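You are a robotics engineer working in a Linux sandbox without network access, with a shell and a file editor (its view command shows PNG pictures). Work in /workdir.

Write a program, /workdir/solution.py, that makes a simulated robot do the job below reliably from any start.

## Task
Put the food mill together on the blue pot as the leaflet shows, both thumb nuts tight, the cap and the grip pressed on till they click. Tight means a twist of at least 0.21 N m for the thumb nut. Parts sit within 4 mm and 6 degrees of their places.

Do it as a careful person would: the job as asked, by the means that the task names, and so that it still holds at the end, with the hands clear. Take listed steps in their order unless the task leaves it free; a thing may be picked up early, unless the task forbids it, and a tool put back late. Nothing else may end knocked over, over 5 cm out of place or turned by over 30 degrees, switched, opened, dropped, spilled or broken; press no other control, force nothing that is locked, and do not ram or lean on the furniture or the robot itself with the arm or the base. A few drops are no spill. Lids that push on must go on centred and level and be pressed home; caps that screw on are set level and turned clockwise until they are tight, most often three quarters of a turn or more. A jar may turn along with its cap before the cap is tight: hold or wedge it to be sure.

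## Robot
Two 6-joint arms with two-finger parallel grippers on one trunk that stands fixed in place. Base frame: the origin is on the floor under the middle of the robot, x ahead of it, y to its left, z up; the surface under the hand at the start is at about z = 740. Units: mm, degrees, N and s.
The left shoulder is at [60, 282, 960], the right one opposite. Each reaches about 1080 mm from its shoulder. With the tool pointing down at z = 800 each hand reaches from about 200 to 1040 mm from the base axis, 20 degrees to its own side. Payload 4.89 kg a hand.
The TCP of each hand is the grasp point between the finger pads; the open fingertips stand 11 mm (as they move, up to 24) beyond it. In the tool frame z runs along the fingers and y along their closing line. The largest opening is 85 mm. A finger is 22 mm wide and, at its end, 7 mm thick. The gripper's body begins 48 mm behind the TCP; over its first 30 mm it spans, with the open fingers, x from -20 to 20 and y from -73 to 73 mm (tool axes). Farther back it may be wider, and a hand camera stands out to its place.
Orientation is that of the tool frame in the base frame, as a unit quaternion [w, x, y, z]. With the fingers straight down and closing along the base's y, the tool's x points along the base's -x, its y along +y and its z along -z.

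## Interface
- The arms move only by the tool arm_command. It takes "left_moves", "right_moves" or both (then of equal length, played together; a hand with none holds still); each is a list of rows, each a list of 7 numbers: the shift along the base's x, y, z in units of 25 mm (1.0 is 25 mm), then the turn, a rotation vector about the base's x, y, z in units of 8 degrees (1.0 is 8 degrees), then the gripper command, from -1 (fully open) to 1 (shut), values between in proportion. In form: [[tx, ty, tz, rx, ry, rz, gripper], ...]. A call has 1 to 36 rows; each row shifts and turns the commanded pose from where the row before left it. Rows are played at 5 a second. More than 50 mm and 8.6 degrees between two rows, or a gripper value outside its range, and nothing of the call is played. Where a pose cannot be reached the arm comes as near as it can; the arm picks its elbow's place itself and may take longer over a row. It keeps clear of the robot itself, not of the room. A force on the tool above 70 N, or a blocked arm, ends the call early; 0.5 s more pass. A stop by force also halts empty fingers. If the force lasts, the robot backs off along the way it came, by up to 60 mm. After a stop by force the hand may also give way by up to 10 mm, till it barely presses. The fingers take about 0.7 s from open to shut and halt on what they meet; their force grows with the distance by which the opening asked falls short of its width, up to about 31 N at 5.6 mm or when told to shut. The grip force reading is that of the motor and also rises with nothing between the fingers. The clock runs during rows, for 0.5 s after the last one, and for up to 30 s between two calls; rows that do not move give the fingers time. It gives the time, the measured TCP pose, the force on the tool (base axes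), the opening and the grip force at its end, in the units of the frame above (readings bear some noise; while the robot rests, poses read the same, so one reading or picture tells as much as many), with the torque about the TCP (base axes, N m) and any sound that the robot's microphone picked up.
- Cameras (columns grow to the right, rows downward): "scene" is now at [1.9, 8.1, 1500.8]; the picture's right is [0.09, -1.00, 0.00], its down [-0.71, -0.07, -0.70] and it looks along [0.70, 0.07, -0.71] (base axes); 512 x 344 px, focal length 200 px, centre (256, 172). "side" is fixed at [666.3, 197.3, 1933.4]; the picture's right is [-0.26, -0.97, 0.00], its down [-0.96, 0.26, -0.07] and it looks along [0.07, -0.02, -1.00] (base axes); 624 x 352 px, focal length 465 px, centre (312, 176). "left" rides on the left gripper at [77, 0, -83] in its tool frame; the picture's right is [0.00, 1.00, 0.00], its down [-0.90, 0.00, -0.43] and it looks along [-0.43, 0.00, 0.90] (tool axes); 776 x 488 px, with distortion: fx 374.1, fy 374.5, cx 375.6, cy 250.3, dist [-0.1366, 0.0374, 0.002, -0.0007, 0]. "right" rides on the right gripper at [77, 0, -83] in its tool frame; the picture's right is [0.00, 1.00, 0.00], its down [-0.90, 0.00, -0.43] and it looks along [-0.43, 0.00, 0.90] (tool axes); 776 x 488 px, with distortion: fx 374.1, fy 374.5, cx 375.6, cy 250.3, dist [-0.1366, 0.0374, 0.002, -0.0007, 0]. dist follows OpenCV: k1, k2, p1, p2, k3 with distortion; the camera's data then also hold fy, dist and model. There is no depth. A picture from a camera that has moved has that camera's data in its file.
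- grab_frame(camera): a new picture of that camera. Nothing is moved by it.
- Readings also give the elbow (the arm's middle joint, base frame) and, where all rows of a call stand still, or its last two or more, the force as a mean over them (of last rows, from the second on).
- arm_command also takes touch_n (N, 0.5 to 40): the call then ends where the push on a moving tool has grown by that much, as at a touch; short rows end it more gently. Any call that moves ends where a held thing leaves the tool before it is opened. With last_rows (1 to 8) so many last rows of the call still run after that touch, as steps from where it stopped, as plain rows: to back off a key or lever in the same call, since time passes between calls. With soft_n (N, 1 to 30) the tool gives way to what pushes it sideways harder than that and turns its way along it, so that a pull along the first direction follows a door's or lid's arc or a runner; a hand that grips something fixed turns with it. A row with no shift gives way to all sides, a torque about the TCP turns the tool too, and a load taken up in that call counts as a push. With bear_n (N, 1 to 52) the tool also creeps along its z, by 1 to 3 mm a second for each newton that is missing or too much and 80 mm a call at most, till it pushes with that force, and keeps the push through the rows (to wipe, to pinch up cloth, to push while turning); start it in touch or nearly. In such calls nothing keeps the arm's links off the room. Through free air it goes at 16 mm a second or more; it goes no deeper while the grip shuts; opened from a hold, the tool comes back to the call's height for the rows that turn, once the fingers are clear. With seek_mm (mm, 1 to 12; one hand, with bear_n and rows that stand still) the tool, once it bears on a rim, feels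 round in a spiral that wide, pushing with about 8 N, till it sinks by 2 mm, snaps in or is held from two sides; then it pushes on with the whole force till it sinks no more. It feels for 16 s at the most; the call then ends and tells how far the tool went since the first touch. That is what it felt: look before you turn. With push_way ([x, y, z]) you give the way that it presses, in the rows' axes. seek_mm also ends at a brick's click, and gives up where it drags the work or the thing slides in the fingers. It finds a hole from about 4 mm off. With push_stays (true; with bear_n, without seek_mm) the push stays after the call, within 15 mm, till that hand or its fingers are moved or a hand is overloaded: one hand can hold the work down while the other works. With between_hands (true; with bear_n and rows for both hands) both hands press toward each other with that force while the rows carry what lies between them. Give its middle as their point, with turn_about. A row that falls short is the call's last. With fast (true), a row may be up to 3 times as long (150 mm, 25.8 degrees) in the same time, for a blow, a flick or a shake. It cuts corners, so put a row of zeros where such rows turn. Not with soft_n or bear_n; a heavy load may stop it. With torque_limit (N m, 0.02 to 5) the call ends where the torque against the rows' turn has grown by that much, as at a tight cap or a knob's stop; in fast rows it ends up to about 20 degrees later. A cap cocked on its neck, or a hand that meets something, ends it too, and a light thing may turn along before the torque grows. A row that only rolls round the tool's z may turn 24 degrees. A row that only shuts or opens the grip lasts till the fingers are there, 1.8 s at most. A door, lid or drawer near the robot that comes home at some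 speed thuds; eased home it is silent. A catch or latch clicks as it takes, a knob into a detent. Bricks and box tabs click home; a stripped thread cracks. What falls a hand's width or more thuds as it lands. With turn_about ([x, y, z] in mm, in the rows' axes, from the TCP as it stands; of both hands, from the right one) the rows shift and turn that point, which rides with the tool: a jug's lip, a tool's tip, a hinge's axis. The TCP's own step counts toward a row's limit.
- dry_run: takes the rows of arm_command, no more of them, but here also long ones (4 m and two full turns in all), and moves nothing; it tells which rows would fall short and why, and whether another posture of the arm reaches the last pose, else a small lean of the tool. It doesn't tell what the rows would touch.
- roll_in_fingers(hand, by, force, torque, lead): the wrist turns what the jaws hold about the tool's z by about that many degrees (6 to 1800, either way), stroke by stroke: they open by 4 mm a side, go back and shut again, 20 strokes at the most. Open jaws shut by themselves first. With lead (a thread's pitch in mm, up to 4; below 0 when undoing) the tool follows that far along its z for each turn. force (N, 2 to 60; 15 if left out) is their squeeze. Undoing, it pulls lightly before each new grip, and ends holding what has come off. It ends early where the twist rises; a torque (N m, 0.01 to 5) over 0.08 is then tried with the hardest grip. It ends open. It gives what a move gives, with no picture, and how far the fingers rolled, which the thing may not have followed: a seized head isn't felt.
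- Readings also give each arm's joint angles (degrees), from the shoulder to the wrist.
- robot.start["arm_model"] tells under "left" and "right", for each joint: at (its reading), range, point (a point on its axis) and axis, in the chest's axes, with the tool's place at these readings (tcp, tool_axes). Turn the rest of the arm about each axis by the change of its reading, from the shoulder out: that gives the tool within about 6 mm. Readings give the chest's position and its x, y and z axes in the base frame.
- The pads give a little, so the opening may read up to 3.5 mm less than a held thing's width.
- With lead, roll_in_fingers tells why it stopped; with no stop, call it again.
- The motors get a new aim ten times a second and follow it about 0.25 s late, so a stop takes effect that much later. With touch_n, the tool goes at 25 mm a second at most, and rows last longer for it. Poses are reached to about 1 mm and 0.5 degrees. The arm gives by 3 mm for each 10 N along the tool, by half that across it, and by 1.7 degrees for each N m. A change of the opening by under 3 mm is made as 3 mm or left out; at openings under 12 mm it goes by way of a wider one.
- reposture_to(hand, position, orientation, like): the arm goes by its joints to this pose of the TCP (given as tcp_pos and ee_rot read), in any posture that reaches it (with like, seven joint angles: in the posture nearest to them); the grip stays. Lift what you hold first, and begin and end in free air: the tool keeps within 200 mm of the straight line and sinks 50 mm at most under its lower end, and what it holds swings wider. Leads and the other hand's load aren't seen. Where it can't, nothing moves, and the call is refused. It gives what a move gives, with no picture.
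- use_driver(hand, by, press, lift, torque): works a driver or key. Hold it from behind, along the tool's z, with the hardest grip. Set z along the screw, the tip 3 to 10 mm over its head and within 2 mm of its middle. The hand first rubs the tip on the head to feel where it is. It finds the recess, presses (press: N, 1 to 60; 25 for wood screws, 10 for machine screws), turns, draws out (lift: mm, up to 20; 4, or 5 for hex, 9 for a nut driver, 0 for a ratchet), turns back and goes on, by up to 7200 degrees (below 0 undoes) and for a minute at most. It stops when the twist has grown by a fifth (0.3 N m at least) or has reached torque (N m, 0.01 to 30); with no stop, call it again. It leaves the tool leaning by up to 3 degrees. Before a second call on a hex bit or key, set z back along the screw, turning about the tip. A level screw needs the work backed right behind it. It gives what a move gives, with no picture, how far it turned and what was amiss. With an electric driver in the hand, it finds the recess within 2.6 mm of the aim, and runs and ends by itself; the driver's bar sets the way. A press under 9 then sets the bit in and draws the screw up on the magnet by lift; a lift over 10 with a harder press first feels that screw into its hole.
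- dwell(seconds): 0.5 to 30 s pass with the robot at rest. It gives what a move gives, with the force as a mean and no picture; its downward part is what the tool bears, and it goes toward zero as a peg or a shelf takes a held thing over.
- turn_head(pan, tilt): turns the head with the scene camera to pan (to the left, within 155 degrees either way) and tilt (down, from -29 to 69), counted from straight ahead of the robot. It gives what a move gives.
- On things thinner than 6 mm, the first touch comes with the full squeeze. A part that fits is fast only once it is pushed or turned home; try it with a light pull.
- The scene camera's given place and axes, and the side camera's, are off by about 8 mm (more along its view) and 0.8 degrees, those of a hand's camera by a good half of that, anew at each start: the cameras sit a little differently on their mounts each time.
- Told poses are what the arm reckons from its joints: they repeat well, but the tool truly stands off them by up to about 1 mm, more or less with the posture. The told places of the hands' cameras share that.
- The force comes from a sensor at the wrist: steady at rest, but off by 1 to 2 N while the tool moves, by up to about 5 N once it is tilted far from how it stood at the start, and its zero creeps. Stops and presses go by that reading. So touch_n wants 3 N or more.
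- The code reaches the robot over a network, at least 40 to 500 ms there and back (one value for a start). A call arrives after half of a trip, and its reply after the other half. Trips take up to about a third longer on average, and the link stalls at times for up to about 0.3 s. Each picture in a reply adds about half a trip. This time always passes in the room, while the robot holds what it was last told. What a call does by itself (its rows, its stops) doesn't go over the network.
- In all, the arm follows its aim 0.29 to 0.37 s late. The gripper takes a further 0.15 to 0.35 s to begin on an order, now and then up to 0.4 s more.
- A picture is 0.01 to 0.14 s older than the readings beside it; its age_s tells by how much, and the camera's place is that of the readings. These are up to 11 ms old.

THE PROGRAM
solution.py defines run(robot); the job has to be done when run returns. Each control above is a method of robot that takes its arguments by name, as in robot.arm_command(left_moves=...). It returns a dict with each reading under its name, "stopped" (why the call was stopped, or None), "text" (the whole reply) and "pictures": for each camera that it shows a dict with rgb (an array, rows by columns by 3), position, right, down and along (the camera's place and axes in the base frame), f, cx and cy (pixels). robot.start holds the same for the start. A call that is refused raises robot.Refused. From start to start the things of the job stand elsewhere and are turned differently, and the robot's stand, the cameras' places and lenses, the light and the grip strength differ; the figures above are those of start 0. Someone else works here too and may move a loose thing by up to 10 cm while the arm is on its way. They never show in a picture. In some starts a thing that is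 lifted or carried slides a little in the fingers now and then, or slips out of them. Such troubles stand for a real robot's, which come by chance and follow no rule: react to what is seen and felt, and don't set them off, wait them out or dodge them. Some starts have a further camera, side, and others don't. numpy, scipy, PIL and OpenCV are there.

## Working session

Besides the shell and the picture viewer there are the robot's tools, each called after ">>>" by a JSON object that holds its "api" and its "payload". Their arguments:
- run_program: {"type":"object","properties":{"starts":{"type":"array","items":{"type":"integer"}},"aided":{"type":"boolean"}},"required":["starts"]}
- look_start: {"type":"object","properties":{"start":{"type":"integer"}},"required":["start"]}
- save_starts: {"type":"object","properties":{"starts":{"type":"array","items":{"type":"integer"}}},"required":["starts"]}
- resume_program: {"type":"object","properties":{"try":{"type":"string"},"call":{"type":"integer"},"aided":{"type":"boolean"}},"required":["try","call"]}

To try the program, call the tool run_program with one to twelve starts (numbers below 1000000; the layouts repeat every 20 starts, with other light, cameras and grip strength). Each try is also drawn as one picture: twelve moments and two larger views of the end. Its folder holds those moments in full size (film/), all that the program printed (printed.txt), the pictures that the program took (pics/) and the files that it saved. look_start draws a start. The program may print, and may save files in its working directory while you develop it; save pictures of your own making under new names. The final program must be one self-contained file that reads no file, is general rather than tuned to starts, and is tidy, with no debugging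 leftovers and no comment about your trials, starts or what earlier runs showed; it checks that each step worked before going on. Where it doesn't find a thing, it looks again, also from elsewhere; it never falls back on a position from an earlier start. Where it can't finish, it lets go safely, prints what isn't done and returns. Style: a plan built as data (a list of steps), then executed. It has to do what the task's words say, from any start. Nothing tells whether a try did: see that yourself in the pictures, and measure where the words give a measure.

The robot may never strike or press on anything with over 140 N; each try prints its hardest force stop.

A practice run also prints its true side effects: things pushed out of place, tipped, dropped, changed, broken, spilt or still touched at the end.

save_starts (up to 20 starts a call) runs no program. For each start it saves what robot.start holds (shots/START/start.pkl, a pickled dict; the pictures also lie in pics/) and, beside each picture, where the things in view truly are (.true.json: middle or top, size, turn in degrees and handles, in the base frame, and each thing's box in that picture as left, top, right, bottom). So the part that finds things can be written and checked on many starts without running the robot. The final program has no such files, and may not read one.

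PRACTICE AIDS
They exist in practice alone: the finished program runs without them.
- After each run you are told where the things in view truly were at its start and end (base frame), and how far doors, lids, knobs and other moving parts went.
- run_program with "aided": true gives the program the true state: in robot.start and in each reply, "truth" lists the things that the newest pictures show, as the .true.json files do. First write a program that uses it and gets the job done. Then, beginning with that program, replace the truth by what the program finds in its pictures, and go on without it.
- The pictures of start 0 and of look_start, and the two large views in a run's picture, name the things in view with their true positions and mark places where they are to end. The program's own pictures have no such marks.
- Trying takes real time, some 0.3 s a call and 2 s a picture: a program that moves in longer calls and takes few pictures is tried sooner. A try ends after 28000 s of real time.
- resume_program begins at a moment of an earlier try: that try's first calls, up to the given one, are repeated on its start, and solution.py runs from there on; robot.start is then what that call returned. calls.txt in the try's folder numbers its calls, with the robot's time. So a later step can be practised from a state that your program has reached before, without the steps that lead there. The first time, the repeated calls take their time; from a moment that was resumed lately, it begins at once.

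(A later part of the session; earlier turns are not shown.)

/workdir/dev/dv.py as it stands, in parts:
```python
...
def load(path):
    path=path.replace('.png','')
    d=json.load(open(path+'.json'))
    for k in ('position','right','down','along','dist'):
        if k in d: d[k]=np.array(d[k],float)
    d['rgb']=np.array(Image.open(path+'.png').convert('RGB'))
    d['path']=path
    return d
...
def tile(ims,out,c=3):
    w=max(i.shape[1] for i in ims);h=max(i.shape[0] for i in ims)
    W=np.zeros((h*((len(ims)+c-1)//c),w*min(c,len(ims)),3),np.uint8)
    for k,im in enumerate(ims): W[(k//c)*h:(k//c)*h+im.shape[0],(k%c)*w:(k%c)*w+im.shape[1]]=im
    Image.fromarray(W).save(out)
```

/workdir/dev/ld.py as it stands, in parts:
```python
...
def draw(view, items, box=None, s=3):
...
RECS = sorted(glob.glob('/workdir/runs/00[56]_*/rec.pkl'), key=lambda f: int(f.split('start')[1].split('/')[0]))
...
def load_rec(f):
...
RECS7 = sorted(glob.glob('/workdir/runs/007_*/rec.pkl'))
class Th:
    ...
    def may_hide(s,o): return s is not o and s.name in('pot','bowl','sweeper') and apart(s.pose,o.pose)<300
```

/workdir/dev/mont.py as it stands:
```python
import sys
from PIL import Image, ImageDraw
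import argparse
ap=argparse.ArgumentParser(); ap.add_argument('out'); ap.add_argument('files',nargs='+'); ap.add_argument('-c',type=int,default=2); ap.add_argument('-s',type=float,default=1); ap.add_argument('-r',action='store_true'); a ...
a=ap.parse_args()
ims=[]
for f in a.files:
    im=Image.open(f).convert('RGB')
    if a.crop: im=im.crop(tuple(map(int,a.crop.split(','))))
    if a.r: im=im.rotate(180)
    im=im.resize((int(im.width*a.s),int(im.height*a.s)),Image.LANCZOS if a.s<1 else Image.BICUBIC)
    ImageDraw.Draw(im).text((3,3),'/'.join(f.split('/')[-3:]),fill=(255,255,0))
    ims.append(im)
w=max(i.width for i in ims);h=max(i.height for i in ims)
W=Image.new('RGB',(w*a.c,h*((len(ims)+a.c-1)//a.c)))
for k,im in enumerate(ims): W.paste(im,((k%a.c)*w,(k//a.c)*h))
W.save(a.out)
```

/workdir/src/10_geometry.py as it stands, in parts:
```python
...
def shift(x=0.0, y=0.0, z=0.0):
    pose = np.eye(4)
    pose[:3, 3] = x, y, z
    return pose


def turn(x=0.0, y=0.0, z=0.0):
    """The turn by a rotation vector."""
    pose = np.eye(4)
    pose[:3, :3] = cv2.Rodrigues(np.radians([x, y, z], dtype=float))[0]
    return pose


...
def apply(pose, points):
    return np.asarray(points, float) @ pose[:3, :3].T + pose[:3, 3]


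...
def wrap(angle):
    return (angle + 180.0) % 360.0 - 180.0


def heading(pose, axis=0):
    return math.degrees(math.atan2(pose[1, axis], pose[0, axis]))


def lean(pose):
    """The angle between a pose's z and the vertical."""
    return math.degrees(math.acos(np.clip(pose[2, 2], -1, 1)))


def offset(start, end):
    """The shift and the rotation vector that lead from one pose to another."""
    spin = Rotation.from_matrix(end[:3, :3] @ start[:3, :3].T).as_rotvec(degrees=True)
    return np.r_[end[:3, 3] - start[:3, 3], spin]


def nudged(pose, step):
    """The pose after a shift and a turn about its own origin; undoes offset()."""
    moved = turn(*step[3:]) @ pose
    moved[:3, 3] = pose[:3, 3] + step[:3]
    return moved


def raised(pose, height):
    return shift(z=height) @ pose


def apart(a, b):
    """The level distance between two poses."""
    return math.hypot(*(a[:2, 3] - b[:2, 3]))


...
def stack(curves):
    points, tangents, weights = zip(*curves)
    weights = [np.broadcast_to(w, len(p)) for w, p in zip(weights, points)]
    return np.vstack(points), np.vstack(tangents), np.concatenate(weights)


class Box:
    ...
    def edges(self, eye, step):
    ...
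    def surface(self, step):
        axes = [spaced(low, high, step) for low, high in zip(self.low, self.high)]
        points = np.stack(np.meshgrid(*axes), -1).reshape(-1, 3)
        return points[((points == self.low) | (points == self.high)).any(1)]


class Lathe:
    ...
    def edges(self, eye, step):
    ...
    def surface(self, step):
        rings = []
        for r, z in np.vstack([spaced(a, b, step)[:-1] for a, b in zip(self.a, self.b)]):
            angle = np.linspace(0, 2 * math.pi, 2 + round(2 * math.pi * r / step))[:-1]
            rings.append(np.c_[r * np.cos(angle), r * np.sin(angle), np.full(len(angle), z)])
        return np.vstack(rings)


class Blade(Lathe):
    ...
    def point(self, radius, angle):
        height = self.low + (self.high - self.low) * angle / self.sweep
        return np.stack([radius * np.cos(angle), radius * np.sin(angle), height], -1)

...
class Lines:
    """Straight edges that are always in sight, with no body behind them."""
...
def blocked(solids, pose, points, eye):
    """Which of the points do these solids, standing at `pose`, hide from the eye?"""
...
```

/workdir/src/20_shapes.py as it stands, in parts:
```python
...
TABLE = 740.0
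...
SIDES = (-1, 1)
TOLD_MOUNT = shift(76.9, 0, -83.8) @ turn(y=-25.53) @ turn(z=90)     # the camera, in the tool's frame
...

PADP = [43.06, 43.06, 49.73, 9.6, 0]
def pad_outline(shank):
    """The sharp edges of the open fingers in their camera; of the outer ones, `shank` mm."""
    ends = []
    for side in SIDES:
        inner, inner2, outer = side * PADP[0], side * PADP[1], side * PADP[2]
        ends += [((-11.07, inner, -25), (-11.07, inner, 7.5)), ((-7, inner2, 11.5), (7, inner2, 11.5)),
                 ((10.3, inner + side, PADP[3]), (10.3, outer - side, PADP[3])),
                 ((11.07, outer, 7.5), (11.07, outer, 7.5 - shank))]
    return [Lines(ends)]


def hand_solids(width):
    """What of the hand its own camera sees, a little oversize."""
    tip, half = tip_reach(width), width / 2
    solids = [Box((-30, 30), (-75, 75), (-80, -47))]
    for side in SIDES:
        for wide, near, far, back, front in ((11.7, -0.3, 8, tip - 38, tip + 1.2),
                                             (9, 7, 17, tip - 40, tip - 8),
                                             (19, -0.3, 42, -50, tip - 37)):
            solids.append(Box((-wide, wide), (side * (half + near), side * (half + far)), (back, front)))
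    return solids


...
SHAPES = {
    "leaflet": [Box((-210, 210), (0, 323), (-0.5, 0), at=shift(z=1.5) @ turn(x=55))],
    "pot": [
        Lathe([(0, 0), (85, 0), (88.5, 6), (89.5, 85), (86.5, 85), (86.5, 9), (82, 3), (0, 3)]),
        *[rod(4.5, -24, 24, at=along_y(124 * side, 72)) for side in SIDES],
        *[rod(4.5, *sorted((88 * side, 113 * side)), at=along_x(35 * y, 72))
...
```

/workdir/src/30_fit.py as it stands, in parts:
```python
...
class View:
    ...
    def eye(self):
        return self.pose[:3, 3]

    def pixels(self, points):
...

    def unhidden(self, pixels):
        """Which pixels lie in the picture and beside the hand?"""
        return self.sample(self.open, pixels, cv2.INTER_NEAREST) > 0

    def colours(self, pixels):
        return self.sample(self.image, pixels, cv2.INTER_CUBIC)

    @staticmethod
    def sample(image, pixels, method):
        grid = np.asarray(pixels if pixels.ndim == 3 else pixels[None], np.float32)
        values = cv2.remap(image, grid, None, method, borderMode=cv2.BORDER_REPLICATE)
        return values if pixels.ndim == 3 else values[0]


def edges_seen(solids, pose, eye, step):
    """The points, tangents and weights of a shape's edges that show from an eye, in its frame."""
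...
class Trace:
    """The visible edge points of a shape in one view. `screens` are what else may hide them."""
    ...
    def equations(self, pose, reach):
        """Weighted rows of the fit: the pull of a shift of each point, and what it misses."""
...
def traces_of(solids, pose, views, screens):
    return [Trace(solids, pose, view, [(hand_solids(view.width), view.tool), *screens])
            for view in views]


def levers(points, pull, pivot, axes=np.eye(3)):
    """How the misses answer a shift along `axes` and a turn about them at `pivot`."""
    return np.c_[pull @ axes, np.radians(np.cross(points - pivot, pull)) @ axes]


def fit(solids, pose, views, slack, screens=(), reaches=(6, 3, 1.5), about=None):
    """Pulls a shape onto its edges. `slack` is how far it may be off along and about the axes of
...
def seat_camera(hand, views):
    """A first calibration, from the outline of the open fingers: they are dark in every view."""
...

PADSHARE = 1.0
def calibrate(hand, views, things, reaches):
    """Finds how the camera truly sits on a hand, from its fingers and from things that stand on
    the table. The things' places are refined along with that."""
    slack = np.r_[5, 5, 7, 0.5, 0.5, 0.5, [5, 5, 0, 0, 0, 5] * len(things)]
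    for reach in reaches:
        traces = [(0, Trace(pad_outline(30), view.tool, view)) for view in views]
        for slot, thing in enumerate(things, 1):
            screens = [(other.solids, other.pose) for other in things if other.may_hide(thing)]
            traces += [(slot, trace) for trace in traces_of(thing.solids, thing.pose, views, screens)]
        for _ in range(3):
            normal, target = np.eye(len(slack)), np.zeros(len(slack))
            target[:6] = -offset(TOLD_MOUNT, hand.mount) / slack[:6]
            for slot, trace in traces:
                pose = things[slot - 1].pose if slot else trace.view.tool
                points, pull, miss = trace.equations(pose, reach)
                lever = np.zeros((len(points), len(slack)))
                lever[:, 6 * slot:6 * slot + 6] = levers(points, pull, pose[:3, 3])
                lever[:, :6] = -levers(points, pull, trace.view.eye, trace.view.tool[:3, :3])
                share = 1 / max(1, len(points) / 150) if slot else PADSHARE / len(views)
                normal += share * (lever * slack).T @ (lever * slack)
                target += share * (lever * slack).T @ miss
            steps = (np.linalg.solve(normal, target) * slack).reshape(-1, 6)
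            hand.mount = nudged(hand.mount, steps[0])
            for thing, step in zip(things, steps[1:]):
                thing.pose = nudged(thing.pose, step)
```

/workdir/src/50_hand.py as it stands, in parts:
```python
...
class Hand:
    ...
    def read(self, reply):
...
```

View /workdir/start0/pics/000_side.png

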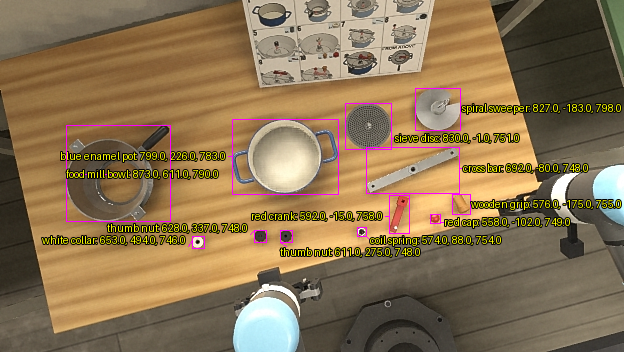

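```bash
cd /workdir; ls runs; ls runs/002_start0/pics runs/003_start0/pics runs/007_start*/ | head -80; cat dev/dv.py
```

```text
002_start0
003_start0
004_start0
005_start0
005_start21
006_start105
006_start126
006_start147
006_start168
006_start189
006_start210
006_start231
006_start252
006_start273
006_start42
006_start63
006_start84
007_start294
007_start315
007_start336
007_start357
007_start378
007_start399
007_start404
007_start406
007_start408
007_start411
007_start417
007_start418
runs/002_start0/pics:
000_left.json
000_left.png
000_right.json
000_right.png
000_scene.json
000_scene.png
000_side.json
000_side.png
003_right.json
003_right.png
006_right.json
006_right.png
008_right.json
008_right.png
010_right.json
010_right.png
013_right.json
013_right.png
015_right.json
015_right.png
017_right.json
017_right.png

runs/003_start0/pics:
000_left.json
000_left.png
000_right.json
000_right.png
000_scene.json
000_scene.png
000_side.json
000_side.png
005_right.json
005_right.png
008_right.json
008_right.png
012_right.json
012_right.png
016_right.json
016_right.png
020_right.json
020_right.png
024_right.json
024_right.png
027_right.json
027_right.png
031_right.json
031_right.png
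035_right.json
035_right.png
038_right.json
038_right.png
042_right.json
042_right.png
046_right.json
046_right.png
049_right.json
049_right.png
053_right.json
053_right.png
057_right.json
057_right.png
060_right.json
060_right.png
067_left.json
067_left.png
071_left.json
071_left.png
074_left.json
074_left.png
078_left.json
078_left.png
082_left.json
082_left.png
085_left.json
085_left.png
089_left.json
089_left.png
092_left.json
import json, glob, numpy as np, cv2
from PIL import Image
from scipy.spatial.transform import Rotation as Rot
def load(path):
    path=path.replace('.png','')
    d=json.load(open(path+'.json'))
    for k in ('position','right','down','along','dist'):
        if k in d: d[k]=np.array(d[k],float)
    d['rgb']=np.array(Image.open(path+'.png').convert('RGB'))
    d['path']=path
    return d
def KD(p): return np.array([[p['f'],0,p['cx']],[0,p.get('fy',p['f']),p['cy']],[0,0,1.]]), p.get('dist',np.zeros(5))
def pose(p,fix=np.zeros(6)):
    A=np.array([p['right'],p['down'],p['along']]).T
    u,_,vt=np.linalg.svd(A); A=u@vt
    return A@Rot.from_rotvec(np.radians(fix[3:6])).as_matrix(), p['position']+A@fix[:3]
def proj(p,P,fix=np.zeros(6)):
    A,e=pose(p,fix); X=(np.asarray(P,float)-e)@A
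    x=X[...,0]/X[...,2]; y=X[...,1]/X[...,2]; K,d=KD(p); r2=x*x+y*y
    s=1+d[0]*r2+d[1]*r2*r2
    xd=x*s+2*d[2]*x*y+d[3]*(r2+2*x*x); yd=y*s+d[2]*(r2+2*y*y)+2*d[3]*x*y
    return np.stack([xd*K[0,0]+K[0,2],yd*K[1,1]+K[1,2]],-1)
def rays(p,uv,fix=np.zeros(6)):
    K,d=KD(p); n=cv2.undistortPointsIter(np.asarray(uv,float).reshape(-1,1,2),K,d,None,None,(3,30,1e-9))[:,0]
    A,e=pose(p,fix); r=np.c_[n,np.ones(len(n))]@A.T
    return e,r/np.linalg.norm(r,axis=1)[:,None]
def rect(p,o,ax,ay,xr,yr,s,fix=np.zeros(6),grid=10):
    xs=np.arange(xr[0],xr[1],1/s); ys=np.arange(yr[1],yr[0],-1/s)
    P=np.asarray(o,float)+xs[None,:,None]*np.asarray(ax)+ys[:,None,None]*np.asarray(ay)
    uv=proj(p,P,fix).astype(np.float32)
    im=cv2.remap(p['rgb'],uv[...,0],uv[...,1],cv2.INTER_CUBIC)
    if grid:
        ov=im.copy()
        for x in np.arange(np.ceil(xr[0]/grid)*grid,xr[1],grid):
            c=int(round((x-xr[0])*s)); cv2.line(ov,(c,0),(c,im.shape[0]),(0,255,255),1); cv2.putText(im,'%g'%x,(c+1,10),0,.35,(255,255,0),1)
        for y in np.arange(np.ceil(yr[0]/grid)*grid,yr[1],grid):
            c=int(round((yr[1]-y)*s)); cv2.line(ov,(0,c),(im.shape[1],c),(0,255,255),1); cv2.putText(im,'%g'%y,(0,c-1),0,.35,(255,255,0),1)
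        im=cv2.addWeighted(im,.75,ov,.25,0)
    return im
def side(p,o,xr,yr,s,fix=np.zeros(6),grid=10):
    A,e=pose(p,fix); d=np.asarray(o,float)-e; d[2]=0; d/=np.linalg.norm(d)
    return rect(p,o,[d[1],-d[0],0],[0,0,1],xr,yr,s,fix,grid)
def tile(ims,out,c=3):
    w=max(i.shape[1] for i in ims);h=max(i.shape[0] for i in ims)
    W=np.zeros((h*((len(ims)+c-1)//c),w*min(c,len(ims)),3),np.uint8)
    for k,im in enumerate(ims): W[(k//c)*h:(k//c)*h+im.shape[0],(k%c)*w:(k%c)*w+im.shape[1]]=im
    Image.fromarray(W).save(out)
```

```bash
cd /workdir; python3 dev/mont.py /tmp/leaf.png runs/002_start0/pics/0{03,06,08,10,13,15,17}_right.png -c 3 -s 0.6 -r
```

```text
(no output)
```

View /tmp/leaf.png

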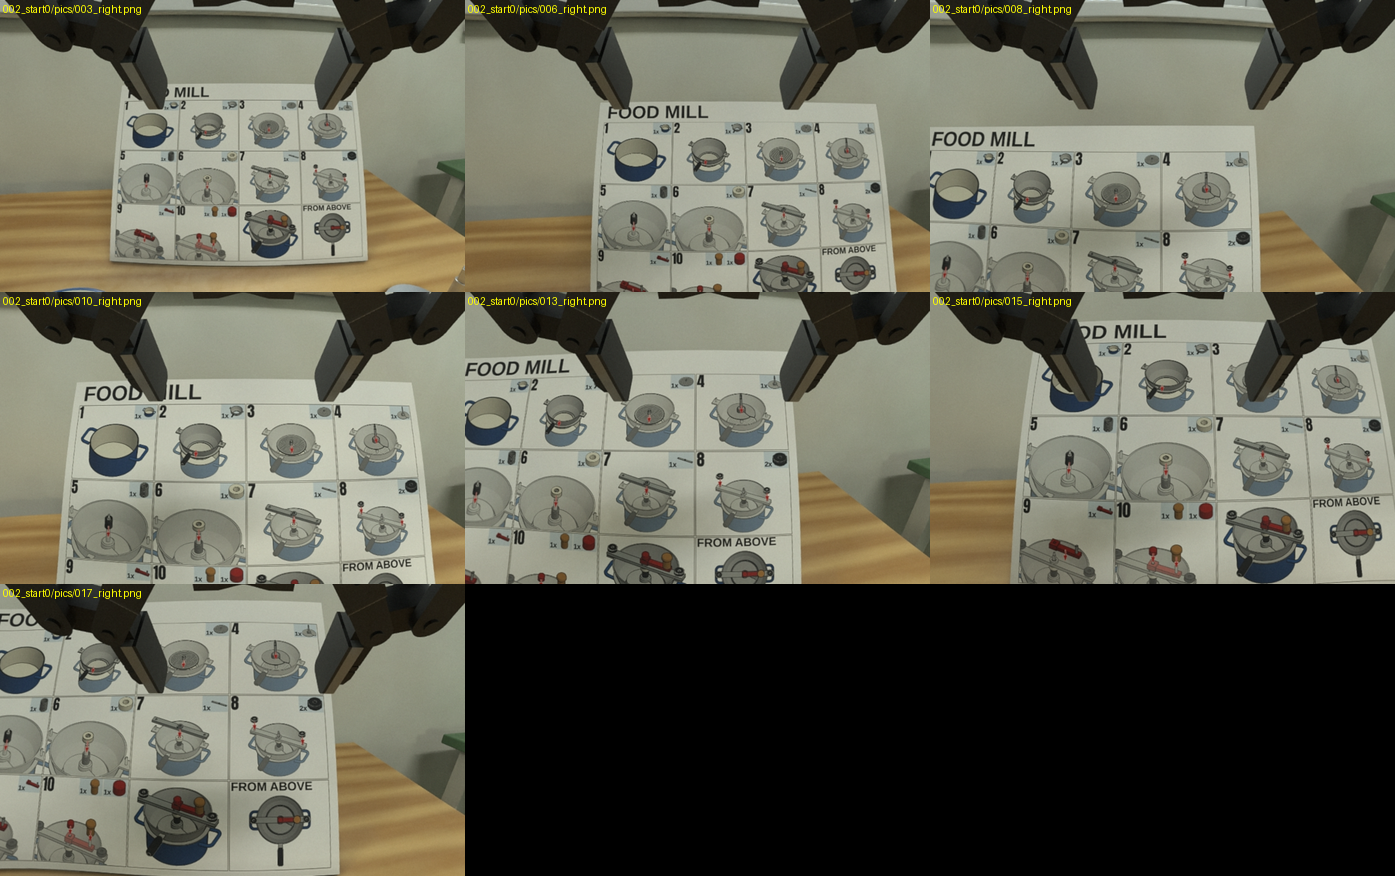

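```bash
cd /workdir; export OMP_NUM_THREADS=1 OPENBLAS_NUM_THREADS=1; cat > /tmp/a.py <<'E'
exec(open('/workdir/dev/ld.py').read())
hands,views,truth=load_rec(RECS7[2])
ims=[cv2.resize(v.image.clip(0,255).astype(np.uint8)[::-1,::-1],None,fx=.62,fy=.62,interpolation=cv2.INTER_AREA) for v in views[:8]]
dv.tile(ims,'/tmp/a.png',3)
ims=[]
for f in RECS7:
    hands,views,truth=load_rec(f)
    if 'leaflet' not in truth: continue
    P=truth['leaflet']@SHAPES['leaflet'][0].at
    g=np.stack(np.meshgrid(np.linspace(-210,210,420),np.linspace(323,0,323),[0]),-1)[:,:,0]
    g=apply(P,g)
    v=max(views,key=lambda v:v.unhidden(v.pixels(g)).mean())
    ims.append(v.colours(v.pixels(g)).clip(0,255).astype(np.uint8))
dv.tile(ims,'/tmp/b.png',4)
E
python3 /tmp/a.py
```

```text
(no output)
```

View /tmp/a.png

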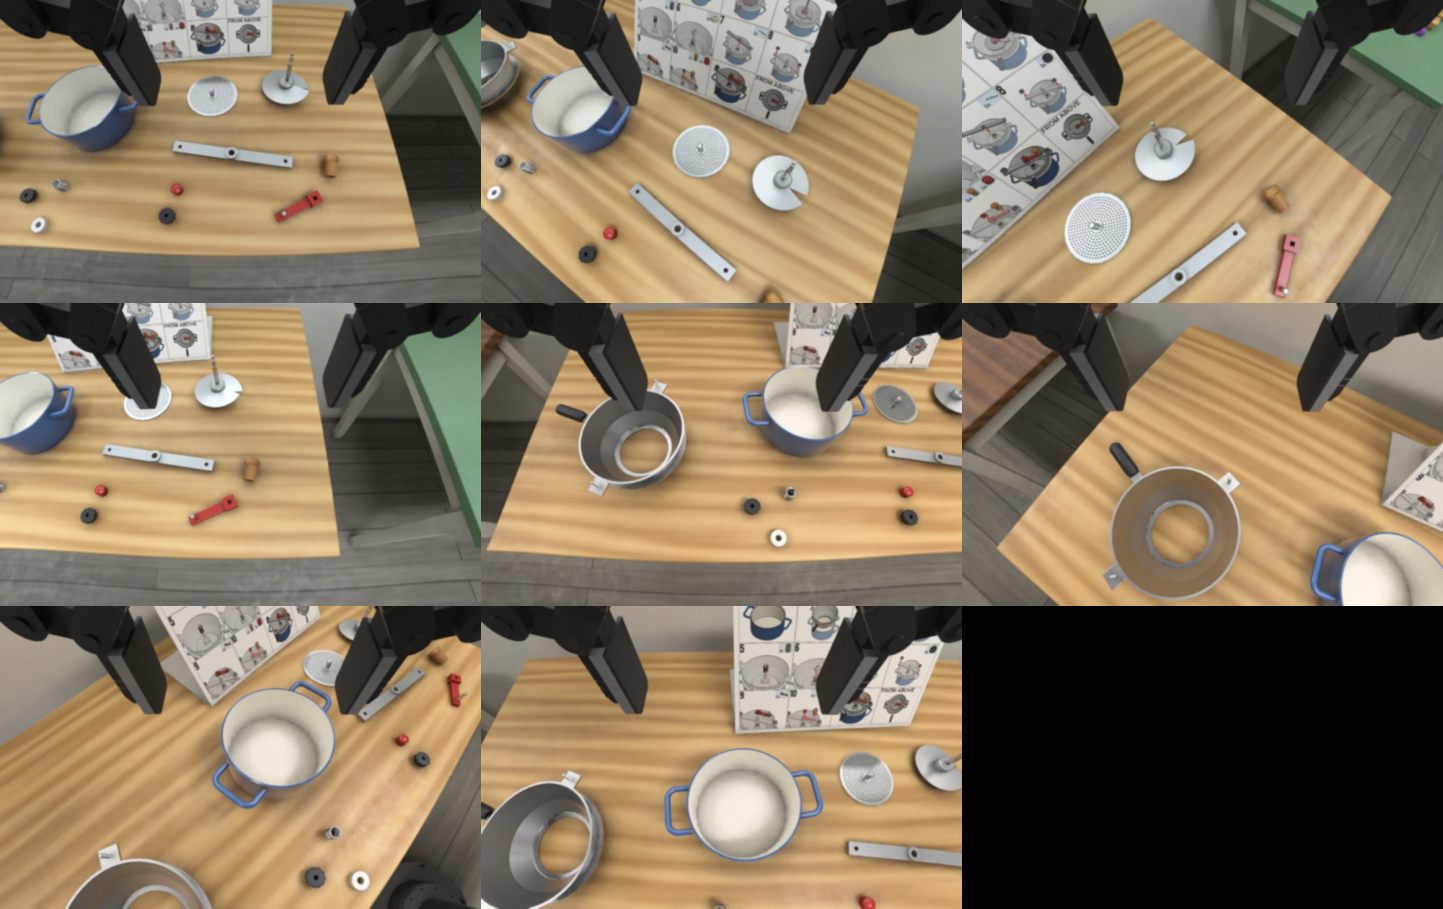

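View /tmp/b.png

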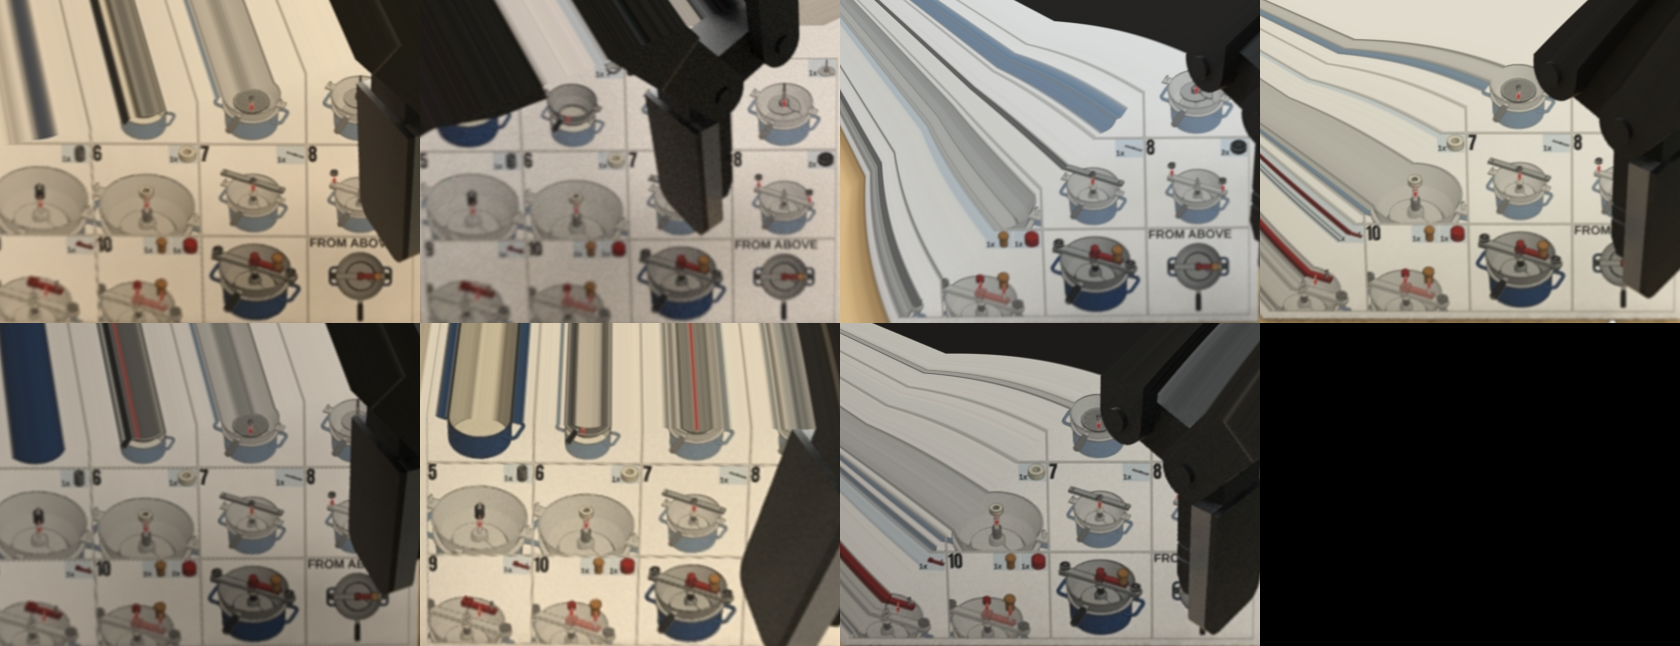

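```bash
cd /workdir; export OMP_NUM_THREADS=1 OPENBLAS_NUM_THREADS=1
python3 - <<'E'
import re
s=open('src/20_shapes.py').read()
a=s.index('PADP = ['); b=s.index('def hand_solids')
s=s[:a]+'''def pad_outline(shank):
    """The sharp edges of the open fingers in their camera; of the outer ones, `shank` mm."""
    ends = []
    for side in SIDES:
        inner, outer = side * 43.06, side * 49.73
        ends += [((-11.07, inner, -25), (-11.07, inner, 7.5)), ((-7, inner, 11.5), (7, inner, 11.5)),
                 ((10.3, inner + side, 9.6), (10.3, outer - side, 9.6)),
                 ((11.07, outer, 7.5), (11.07, outer, 7.5 - shank))]
    return [Lines(ends)]


'''+s[b:]
open('src/20_shapes.py','w').write(s)
s=open('src/30_fit.py').read()
s=s.replace('\nPADSHARE = 1.0\n','\n\n').replace('PADSHARE / len(views)','1 / len(views)')
open('src/30_fit.py','w').write(s)
E
cat > /tmp/a.py <<'E'
exec(open('/workdir/dev/ld.py').read())
cal=pickle.load(open('/workdir/dev/cal.pkl','rb'))
import collections
C=collections.defaultdict(list)
for f in RECS7+RECS:
    hands,views,truth=load_rec(f)
    for h in hands: hands[h].mount=cal[f,h][0]
    for v in views:
        g=np.stack(np.meshgrid(np.arange(600,1000,10.),np.arange(-300,700,10.),[740.]),-1).reshape(-1,3)
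        px=v.pixels(g); c=v.colours(px)[v.unhidden(px)]
        L=np.log(c.clip(0,None)+8); warm=L[:,0]-L[:,2]
        wood=np.median(L[warm>=np.median(warm)],0)
        C['wood'].append([wood[0]-wood[1],wood[2]-wood[1],wood[1]])
        for n,P in truth.items():
            if n in('grip',): 
                pts=apply(P,[[0,0,23]])+np.random.randn(20,3)*3
            else:
                P=cal[f,v.hand.name][1].get(n,P)
                S=SHAPES[n.rstrip('2')]
                pts=apply(P,surface(S,4 if n in('nut','nut2','cap','collar','spring') else 10))
                pts=pts[~blocked(S,P,pts,v.eye)]
            px=v.pixels(pts); ok=v.unhidden(px)
            if ok.mean()<.8: continue
            c=np.median(np.log(v.colours(px)[ok].clip(0,None)+8),0)-wood
            C[n.rstrip('2')].append([c[0]-c[1],c[2]-c[1],c[1]])
for n,c in C.items(): print(n,len(c),*np.percentile(c,[3,25,50,75,97],axis=0).T)
E
python3 /tmp/a.py
```

```text
wood 364 [0.16 0.21 0.23 0.25 0.3 ] [-0.53 -0.46 -0.43 -0.39 -0.35] [4.84 4.99 5.06 5.13 5.24]
pot 132 [-0.21 -0.19 -0.19 -0.18 -0.17] [0.29 0.31 0.33 0.35 0.38] [-0.02  0.08  0.12  0.17  0.26]
disc 158 [-0.24 -0.22 -0.2  -0.19 -0.15] [0.27 0.32 0.36 0.39 0.44] [-0.3  -0.1   0.12  0.25  0.37]
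sweeper 140 [-0.22 -0.2  -0.19 -0.17 -0.15] [0.29 0.32 0.34 0.36 0.4 ] [-0.15  0.03  0.11  0.18  0.3 ]
collar 210 [-0.22 -0.18 -0.17 -0.15 -0.12] [0.24 0.28 0.3  0.31 0.36] [0.1  0.18 0.21 0.3  0.41]
bar 191 [-0.22 -0.18 -0.16 -0.14 -0.12] [0.25 0.28 0.3  0.32 0.39] [-0.13 -0.04  0.01  0.07  0.19]
crank 217 [0.21 0.43 0.5  0.56 0.64] [0.07 0.14 0.18 0.23 0.31] [-0.87 -0.74 -0.68 -0.58 -0.27]
nut 446 [-0.22 -0.2  -0.19 -0.17 -0.11] [0.21 0.27 0.3  0.34 0.38] [-0.87 -0.76 -0.7  -0.62 -0.42]
grip 202 [0.03 0.06 0.07 0.09 0.13] [-0.15 -0.09 -0.06 -0.04  0.02] [-0.31 -0.17 -0.1  -0.02  0.09]
bowl 61 [-0.19 -0.16 -0.14 -0.1  -0.05] [0.16 0.25 0.29 0.32 0.36] [-0.52 -0.38 -0.34 -0.3  -0.26]
spring 213 [-0.17 -0.14 -0.12 -0.09 -0.04] [0.11 0.2  0.26 0.3  0.35] [-0.4  -0.28 -0.21 -0.16 -0.06]
cap 203 [0.36 0.44 0.49 0.54 0.66] [0.09 0.13 0.16 0.19 0.24] [-0.82 -0.71 -0.65 -0.6  -0.46]
```

```bash
cd /workdir; export OMP_NUM_THREADS=1 OPENBLAS_NUM_THREADS=1
cat > src/40_find.py <<'E'


# ----------------------------------------------------------------------------------------------
# Finding things on the table
# ----------------------------------------------------------------------------------------------

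UPRIGHT, ON_ITS_SIDE, UPSIDE_DOWN = np.eye(4), turn(y=90), turn(x=180)
RESTS = {       # how a thing can lie on the table, the likeliest way first
    "grip": [turn(y=83.7), UPRIGHT],
    "spring": [UPRIGHT, ON_ITS_SIDE],
    "collar": [UPRIGHT, ON_ITS_SIDE],
    "cap": [UPRIGHT, ON_ITS_SIDE],
    "nut": [UPRIGHT, UPSIDE_DOWN],
}
SYMMETRY = {"pot": 180, "bar": 180, "bowl": 360, "sweeper": 360, "crank": 360, "leaflet": 360}
STEEL, RED = (-0.18, 0.32, 0.0), (0.49, 0.17, -0.62)
TINTS = {       # against the table's wood: the logarithms of red / green, blue / green and green
    "crank": RED, "cap": RED, "nut": (-0.19, 0.3, -0.68), "grip": (0.07, -0.06, -0.1),
    "collar": (-0.17, 0.3, 0.25), "spring": (-0.12, 0.26, -0.2), "bowl": (-0.14, 0.29, -0.34),
}
ON_TABLE = (6, 6, 0, 0, 0, 6)       # the slack of a thing that is known to rest on the table
SURE = 0.3                          # the merit from which a thing counts as found


class Thing:
    """A thing in the room. Its pose is None until it has been found."""

    def __init__(self, name):
        self.name, self.kind = name, name.split()[-1]
        self.solids = SHAPES[self.kind]
        self.cloud = surface(self.solids, 5.0)
        self.size = np.linalg.norm(self.cloud, axis=1).max()
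        self.middle = (self.cloud.min(0) + self.cloud.max(0)) / 2
        self.pose = None

    def rests(self):
        return [raised(tilt, TABLE - apply(tilt, self.cloud)[:, 2].min())
                for tilt in RESTS.get(self.kind, [UPRIGHT])]

    def yaws(self, rest, step):
        """The turns about the vertical that make a difference to the thing as it rests."""
        return np.arange(0, SYMMETRY.get(self.kind, 360 if 10 < lean(rest) < 170 else 1), step)

    def screens(self, things, pose):
        """What of the other things might hide this one at a pose."""
        return [(other.solids, other.pose) for other in things
                if other is not self and other.pose is not None
                and apart(other.pose, pose) < self.size + 2.5 * other.size]

    def tint_fits(self, pose, views, screens):
        """How well, from 0 to 1, the colour at a pose is the thing's."""
        misses = []
        for view in views:
            points = apply(pose, self.cloud[::1 + len(self.cloud) // 300])
            for solids, place in [(self.solids, pose), *screens]:
                points = points[~blocked(solids, place, points, view.eye)]
            if len(points) > 10 and view.unhidden(view.pixels(points)).mean() > 0.5:
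                red, green, blue = np.median(view.shades(points), 0) - view.wood()
                misses.append(np.array([red - green, blue - green, green]) - TINTS.get(self.kind, STEEL))
        miss = np.median(misses, 0) / [0.16, 0.16, 0.35] if misses else np.ones(3)
        return math.exp(-0.5 * miss @ miss)

    def find(self, chart, things, rests=None):
        """Takes the best match in the chart as the thing's pose, if that is good enough."""
        merit, found = SURE, None
        for pose in chart.matches(self, rests or self.rests()):
            if any(other.occupies(apply(pose, self.middle)) for other in things if other is not self):
                continue
            screens = self.screens(things, pose)
            pose, support = fit(self.solids, pose, chart.views, ON_TABLE, screens, chart.reaches)
            value = support * self.tint_fits(pose, chart.views, screens)
            LOG.append((self.name, pose, support, value))
            if value > merit:
                merit, found = value, pose
        self.pose = self.pose if found is None else found
        return found is not None

    def occupies(self, point):
        """Is the point's place on the table taken by this thing?"""
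        if self.pose is None:
            return False
        return np.linalg.norm(apply(self.pose, self.cloud)[:, :2] - point[:2], axis=1).min() < 6


LOG = []
class Chart:
    """The edges that views show over a patch of the table, laid out on one level after another.
    An edge is a complex number whose angle is twice its direction, so that views can be averaged."""

    def __init__(self, views, low, high, cell):
        self.views, self.cell = views, cell
        self.reaches = (2.5 * cell, 3, 1.5)
        axes = [np.arange(a, b, cell) for a, b in zip(low, high)]
        self.grid = np.stack(np.meshgrid(*axes, [TABLE], indexing="ij"), -1)[:, :, 0]
        self.layers = {}

    def layer(self, level):
        if level not in self.layers:
            total, count = 0.0, 0.5
            for view in self.views:
                pixels = view.pixels(self.grid + [0, 0, 2 * self.cell * level])
                image = view.colours(pixels)
                slope = cv2.Sobel(image, -1, 0, 1) + 1j * cv2.Sobel(image, -1, 1, 0)
                edge = (slope ** 2).sum(-1) / (8 * (cv2.blur(image.mean(-1), (5, 5)) + 30)) ** 2
                seen = ndimage.binary_erosion(view.unhidden(pixels))
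                total, count = total + seen * edge / (np.abs(edge) + 0.06 ** 2), count + seen
            self.layers[level] = ndimage.gaussian_filter(total / count, 0.7).astype(np.complex64)
        return self.layers[level]

    def score(self, points, tangents):
        """For each cell: how well an outline, shifted there, lies along edges."""
        total = np.zeros(self.grid.shape[:2], np.float32)
        cells = np.round((points - [0, 0, TABLE]) / self.cell / [1, 1, 2]).astype(int)
        for (i, j, level), (x, y, _) in zip(cells, tangents):
            here = np.s_[max(-i, 0):-i if i > 0 else None, max(-j, 0):-j if j > 0 else None]
            there = np.s_[max(i, 0):i if i < 0 else None, max(j, 0):j if j < 0 else None]
            total[here] -= (self.layer(level)[there] * complex(x, -y) ** 2).real
        return total / len(cells)

    def matches(self, thing, rests, count=6):
        """The poses at which the thing's outline from above lies best along edges."""
        poses, best, which = [], np.full(self.grid.shape[:2], -1.0), 0
        for rest in rests:
            points, tangents, _ = edges_seen(thing.solids, rest, np.array([1.0, 2.0, 5000.0]),
                                             max(3.0, thing.size / 7))
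            for yaw in thing.yaws(rest, 5.0 if thing.size > 60 else 15.0):
                pose = turn(z=yaw) @ rest
                score = self.score(apply(pose, points), tangents @ pose[:3, :3].T)
                best, which = np.maximum(best, score), np.where(score > best, len(poses), which)
                poses.append(pose)
        peaks = np.argwhere(best == ndimage.maximum_filter(best, 9))
        peaks = sorted(map(tuple, peaks), key=lambda peak: -best[peak])[:count]
        return [shift(*self.grid[peak][:2]) @ poses[which[peak]] for peak in peaks]
E
python3 - <<'E'
s=open('src/30_fit.py').read()
s=s.replace('''    @staticmethod
    def sample''','''    def shades(self, points):
        """The logarithms of the colours at those of the points that are in sight."""
        pixels = self.pixels(points)
        return np.log(np.maximum(self.colours(pixels)[self.unhidden(pixels)], 0) + 8)

    def wood(self):
        """The shade of the table: that of the warmer half of what lies around the line of sight."""
        way = self.pose[:3, 2]
        middle = self.eye + way * (TABLE - self.eye[2]) / way[2]
        around = np.mgrid[-200:201:10, -200:201:10, 0:1].reshape(3, -1).T
        shades = self.shades(middle + around)
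        warmth = shades[:, 0] - shades[:, 2]
        return np.median(shades[warmth >= np.percentile(warmth, 60)], 0)

    @staticmethod
    def sample''')
s=s.replace('''            screens = [(other.solids, other.pose) for other in things if other.may_hide(thing)]
''','''            screens = thing.screens(things, thing.pose)
''')
open('src/30_fit.py','w').write(s)
E
cat > dev/det.py <<'E'
exec(open('/workdir/dev/ld.py').read())
import time
fs=(RECS7+RECS)[eval(sys.argv[1])]
for f in fs:
    t0=time.time()
    hands,views,truth=load_rec(f); V=views[:8 if f in RECS7 else 6]
    for H in hands.values(): seat_camera(H,[v for v in V if v.hand is H])
    big=[Thing(n) for n in('pot','bowl','disc','sweeper','bar','leaflet')]
    small=[Thing(n) for n in('crank','first nut','second nut','cap','collar','spring','grip')]
    things=big+small; LOG.clear()
    ch=Chart(V,(440,-560),(1300,900),4.)
    for t in big: t.find(ch,things)
    t1=time.time()
    for H in hands.values(): calibrate(H,[v for v in V if v.hand is H],[t for t in big[:5] if t.pose is not None],(10,6,4,2.5,1.5))
    t2=time.time()
    ch=Chart(V,(440,-560),(1150,800),2.)
    for t in small: t.find(ch,things,t.rests()[:1])
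    out=f[-11:-8]+' %.0f %.0f %.0f'%(t1-t0,t2-t1,time.time()-t2)
    for t in things:
        tr=[p for n,p in truth.items() if n.rstrip('2')==t.kind]
        L=[(min([np.linalg.norm((apply(p,t.middle)-apply(q,t.middle))[:2]) for q in tr]+[999]),s,v) for n,p,s,v in LOG if n==t.name]
        good=max([v for d,s,v in L if d<12]+[0]); bad=max([v for d,s,v in L if d>=12]+[0])
        e=min([np.linalg.norm((apply(t.pose,t.middle)-apply(q,t.middle))[:2]) for q in tr]+[999]) if t.pose is not None else -1
        ye=wrap((heading(t.pose)-heading(tr[0]))*360/SYMMETRY[t.kind])*SYMMETRY[t.kind]/360 if t.kind in SYMMETRY and t.pose is not None and tr else 0
        out+=' %s %d/%d%s'%(t.kind[:3],good*100,bad*100,'' if 0<=e<4 and abs(ye)<3 else '[%.0f,%.0f]'%(e,ye))
    print(out,flush=True)
E
timeout 560 python3 dev/det.py 'slice(0,3)' & timeout 560 python3 dev/det.py 'slice(3,6)'; wait
```

```text
357 11 2 6 pot 49/26[5,-1] bow 66/11[6,-1] dis 57/31 swe 61/31 bar 77/52 lea 0/4[-1,0] cra 62/0 nut 67/3 nut 65/3 cap 66/0 col 48/0 spr 61/0 gri 43/0
294 11 2 6 pot 38/9[2,65] bow 54/20 dis 53/28 swe 56/29 bar 65/22 lea 0/7[-1,0] cra 88/6 nut 80/2 nut 76/2 cap 91/0 col 74/1 spr 54/0 gri 55/1
378 10 2 6 pot 44/8 bow 66/13[7,1] dis 49/45 swe 76/39 bar 73/49 lea 0/4[-1,0] cra 71/0 nut 81/4 nut 75/4 cap 84/0 col 61/0 spr 81/26 gri 62/0
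315 11 2 5 pot 40/10 bow 66/17[4,-3] dis 54/40 swe 45/29[1,28] bar 59/29 lea 0/21[-1,0] cra 84/0 nut 88/1 nut 87/1 cap 83/0 col 78/0 spr 70/12 gri 53/0
399 10 2 6 pot 47/7[3,65] bow 80/12[4,0] dis 65/37 swe 64/41 bar 69/14 lea 0/4[-1,0] cra 84/9 nut 85/1 nut 83/1 cap 92/0 col 78/0 spr 75/0 gri 72/0
336 11 2 6 pot 48/8 bow 73/9 dis 43/35 swe 63/30 bar 59/31 lea 0/7[-1,0] cra 76/0 nut 87/0 nut 72/0 cap 88/0 col 73/0 spr 74/20 gri 56/16
```

```bash
cd /workdir; export OMP_NUM_THREADS=1 OPENBLAS_NUM_THREADS=1
python3 - <<'E'
s=open('src/40_find.py').read()
a=s.index('            points, tangents, _ = edges_seen(thing.solids, rest'); b=s.index('            for yaw in thing.yaws(rest, 5.0')
s=s[:a]+'''            points, tangents, weights = edges_seen(thing.solids, rest, np.array([1.0, 2.0, 5e3]), 3.0)
            pick = np.searchsorted(weights.cumsum(), np.arange(0.5, 100) / 100 * weights.sum())
            points, tangents = points[np.unique(pick)], tangents[np.unique(pick)]
'''+s[b:]
open('src/40_find.py','w').write(s)
s=open('src/30_fit.py').read()
a=s.index('def calibrate')
s=s[:a]+'''def calibrate(hands, views, things, reaches):
    """Finds how the cameras truly sit on the hands, from the fingers and from things that stand
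    on the table. The things' places are refined along with that."""
    slack = np.array([(5, 5, 7, 0.5, 0.5, 0.5)] * len(hands) + [(5, 5, 0, 0, 0, 5)] * len(things))
    for reach in reaches:
        traces = [(None, Trace(pad_outline(30), view.tool, view)) for view in views]
        for thing in things:
            screens = thing.screens(things, thing.pose)
            traces += [(thing, trace) for trace in traces_of(thing.solids, thing.pose, views, screens)]
        for _ in range(3):
            normal, target = np.eye(slack.size), np.zeros(slack.size)
            target[:6 * len(hands)] = np.ravel([offset(hand.mount, TOLD_MOUNT) / slack[0] for hand in hands])
            for thing, trace in traces:
                view = trace.view
                points, pull, miss = trace.equations(thing.pose if thing else view.tool, reach)
                lever = np.zeros((len(points), *slack.shape))
                lever[:, hands.index(view.hand)] = -levers(points, pull, view.eye, view.tool[:3, :3])
                if thing:
                    lever[:, len(hands) + things.index(thing)] = levers(points, pull, thing.pose[:3, 3])
                lever = (lever * slack).reshape(len(points), slack.size)
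                share = 1 / max(1, len(points) / 150) if thing else len(hands) / len(views)
                normal += share * lever.T @ lever
                target += share * lever.T @ miss
            steps = np.linalg.solve(normal, target).reshape(-1, 6) * slack
            for hand, step in zip(hands, steps):
                hand.mount = nudged(hand.mount, step)
            for thing, step in zip(things, steps[len(hands):]):
                thing.pose = nudged(thing.pose, step)
'''
open('src/30_fit.py','w').write(s)
E
cat > /tmp/a.py <<'E'
exec(open('/workdir/dev/ld.py').read())
cal=pickle.load(open('/workdir/dev/cal.pkl','rb'))
f=RECS7[2]
hands,views,truth=load_rec(f); V=views[:8]
for h in hands: hands[h].mount=cal[f,h][0]
t=Thing('leaflet'); ch=Chart(V,(440,-560),(1300,900),4.)
t.find(ch,[t]); print(truth['leaflet'][:2,3],heading(truth['leaflet']))
for n,p,s,v in LOG: print(p[:2,3],heading(p),s,v)
P,s=fit(t.solids,truth['leaflet'],V,ON_TABLE,(),(10,3,1.5)); print(P[:2,3],s,t.tint_fits(P,V,[]))
ims=[draw(V[k],[(t.solids,truth['leaflet'])],s=1)[::-1,::-1] for k in (1,2,6,7)]
dv.tile(ims,'/tmp/a.png',2)
E
python3 /tmp/a.py
```

```text
[989.13 -23.81] -87.0
[521.09  75.42] -90.02034916881294 0.398599086191376 0.0889394779368995
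[521.04  48.82] -90.00381710175704 0.3859469679636151 0.08611640877052235
[521.02  -2.4 ] -89.93845617252002 0.3962930228617445 0.08842492565684641
[521.12 107.02] -90.0417660634535 0.3840797530768904 0.08569977681381594
[521.04 -23.33] -89.93214583827674 0.3833396868816723 0.08553464572515648
[521.17 190.47] -90.02993166701015 0.3708811127266653 0.08275476207872869
[986.95 -25.39] 0.7869772531030529 0.22313016014842982
```

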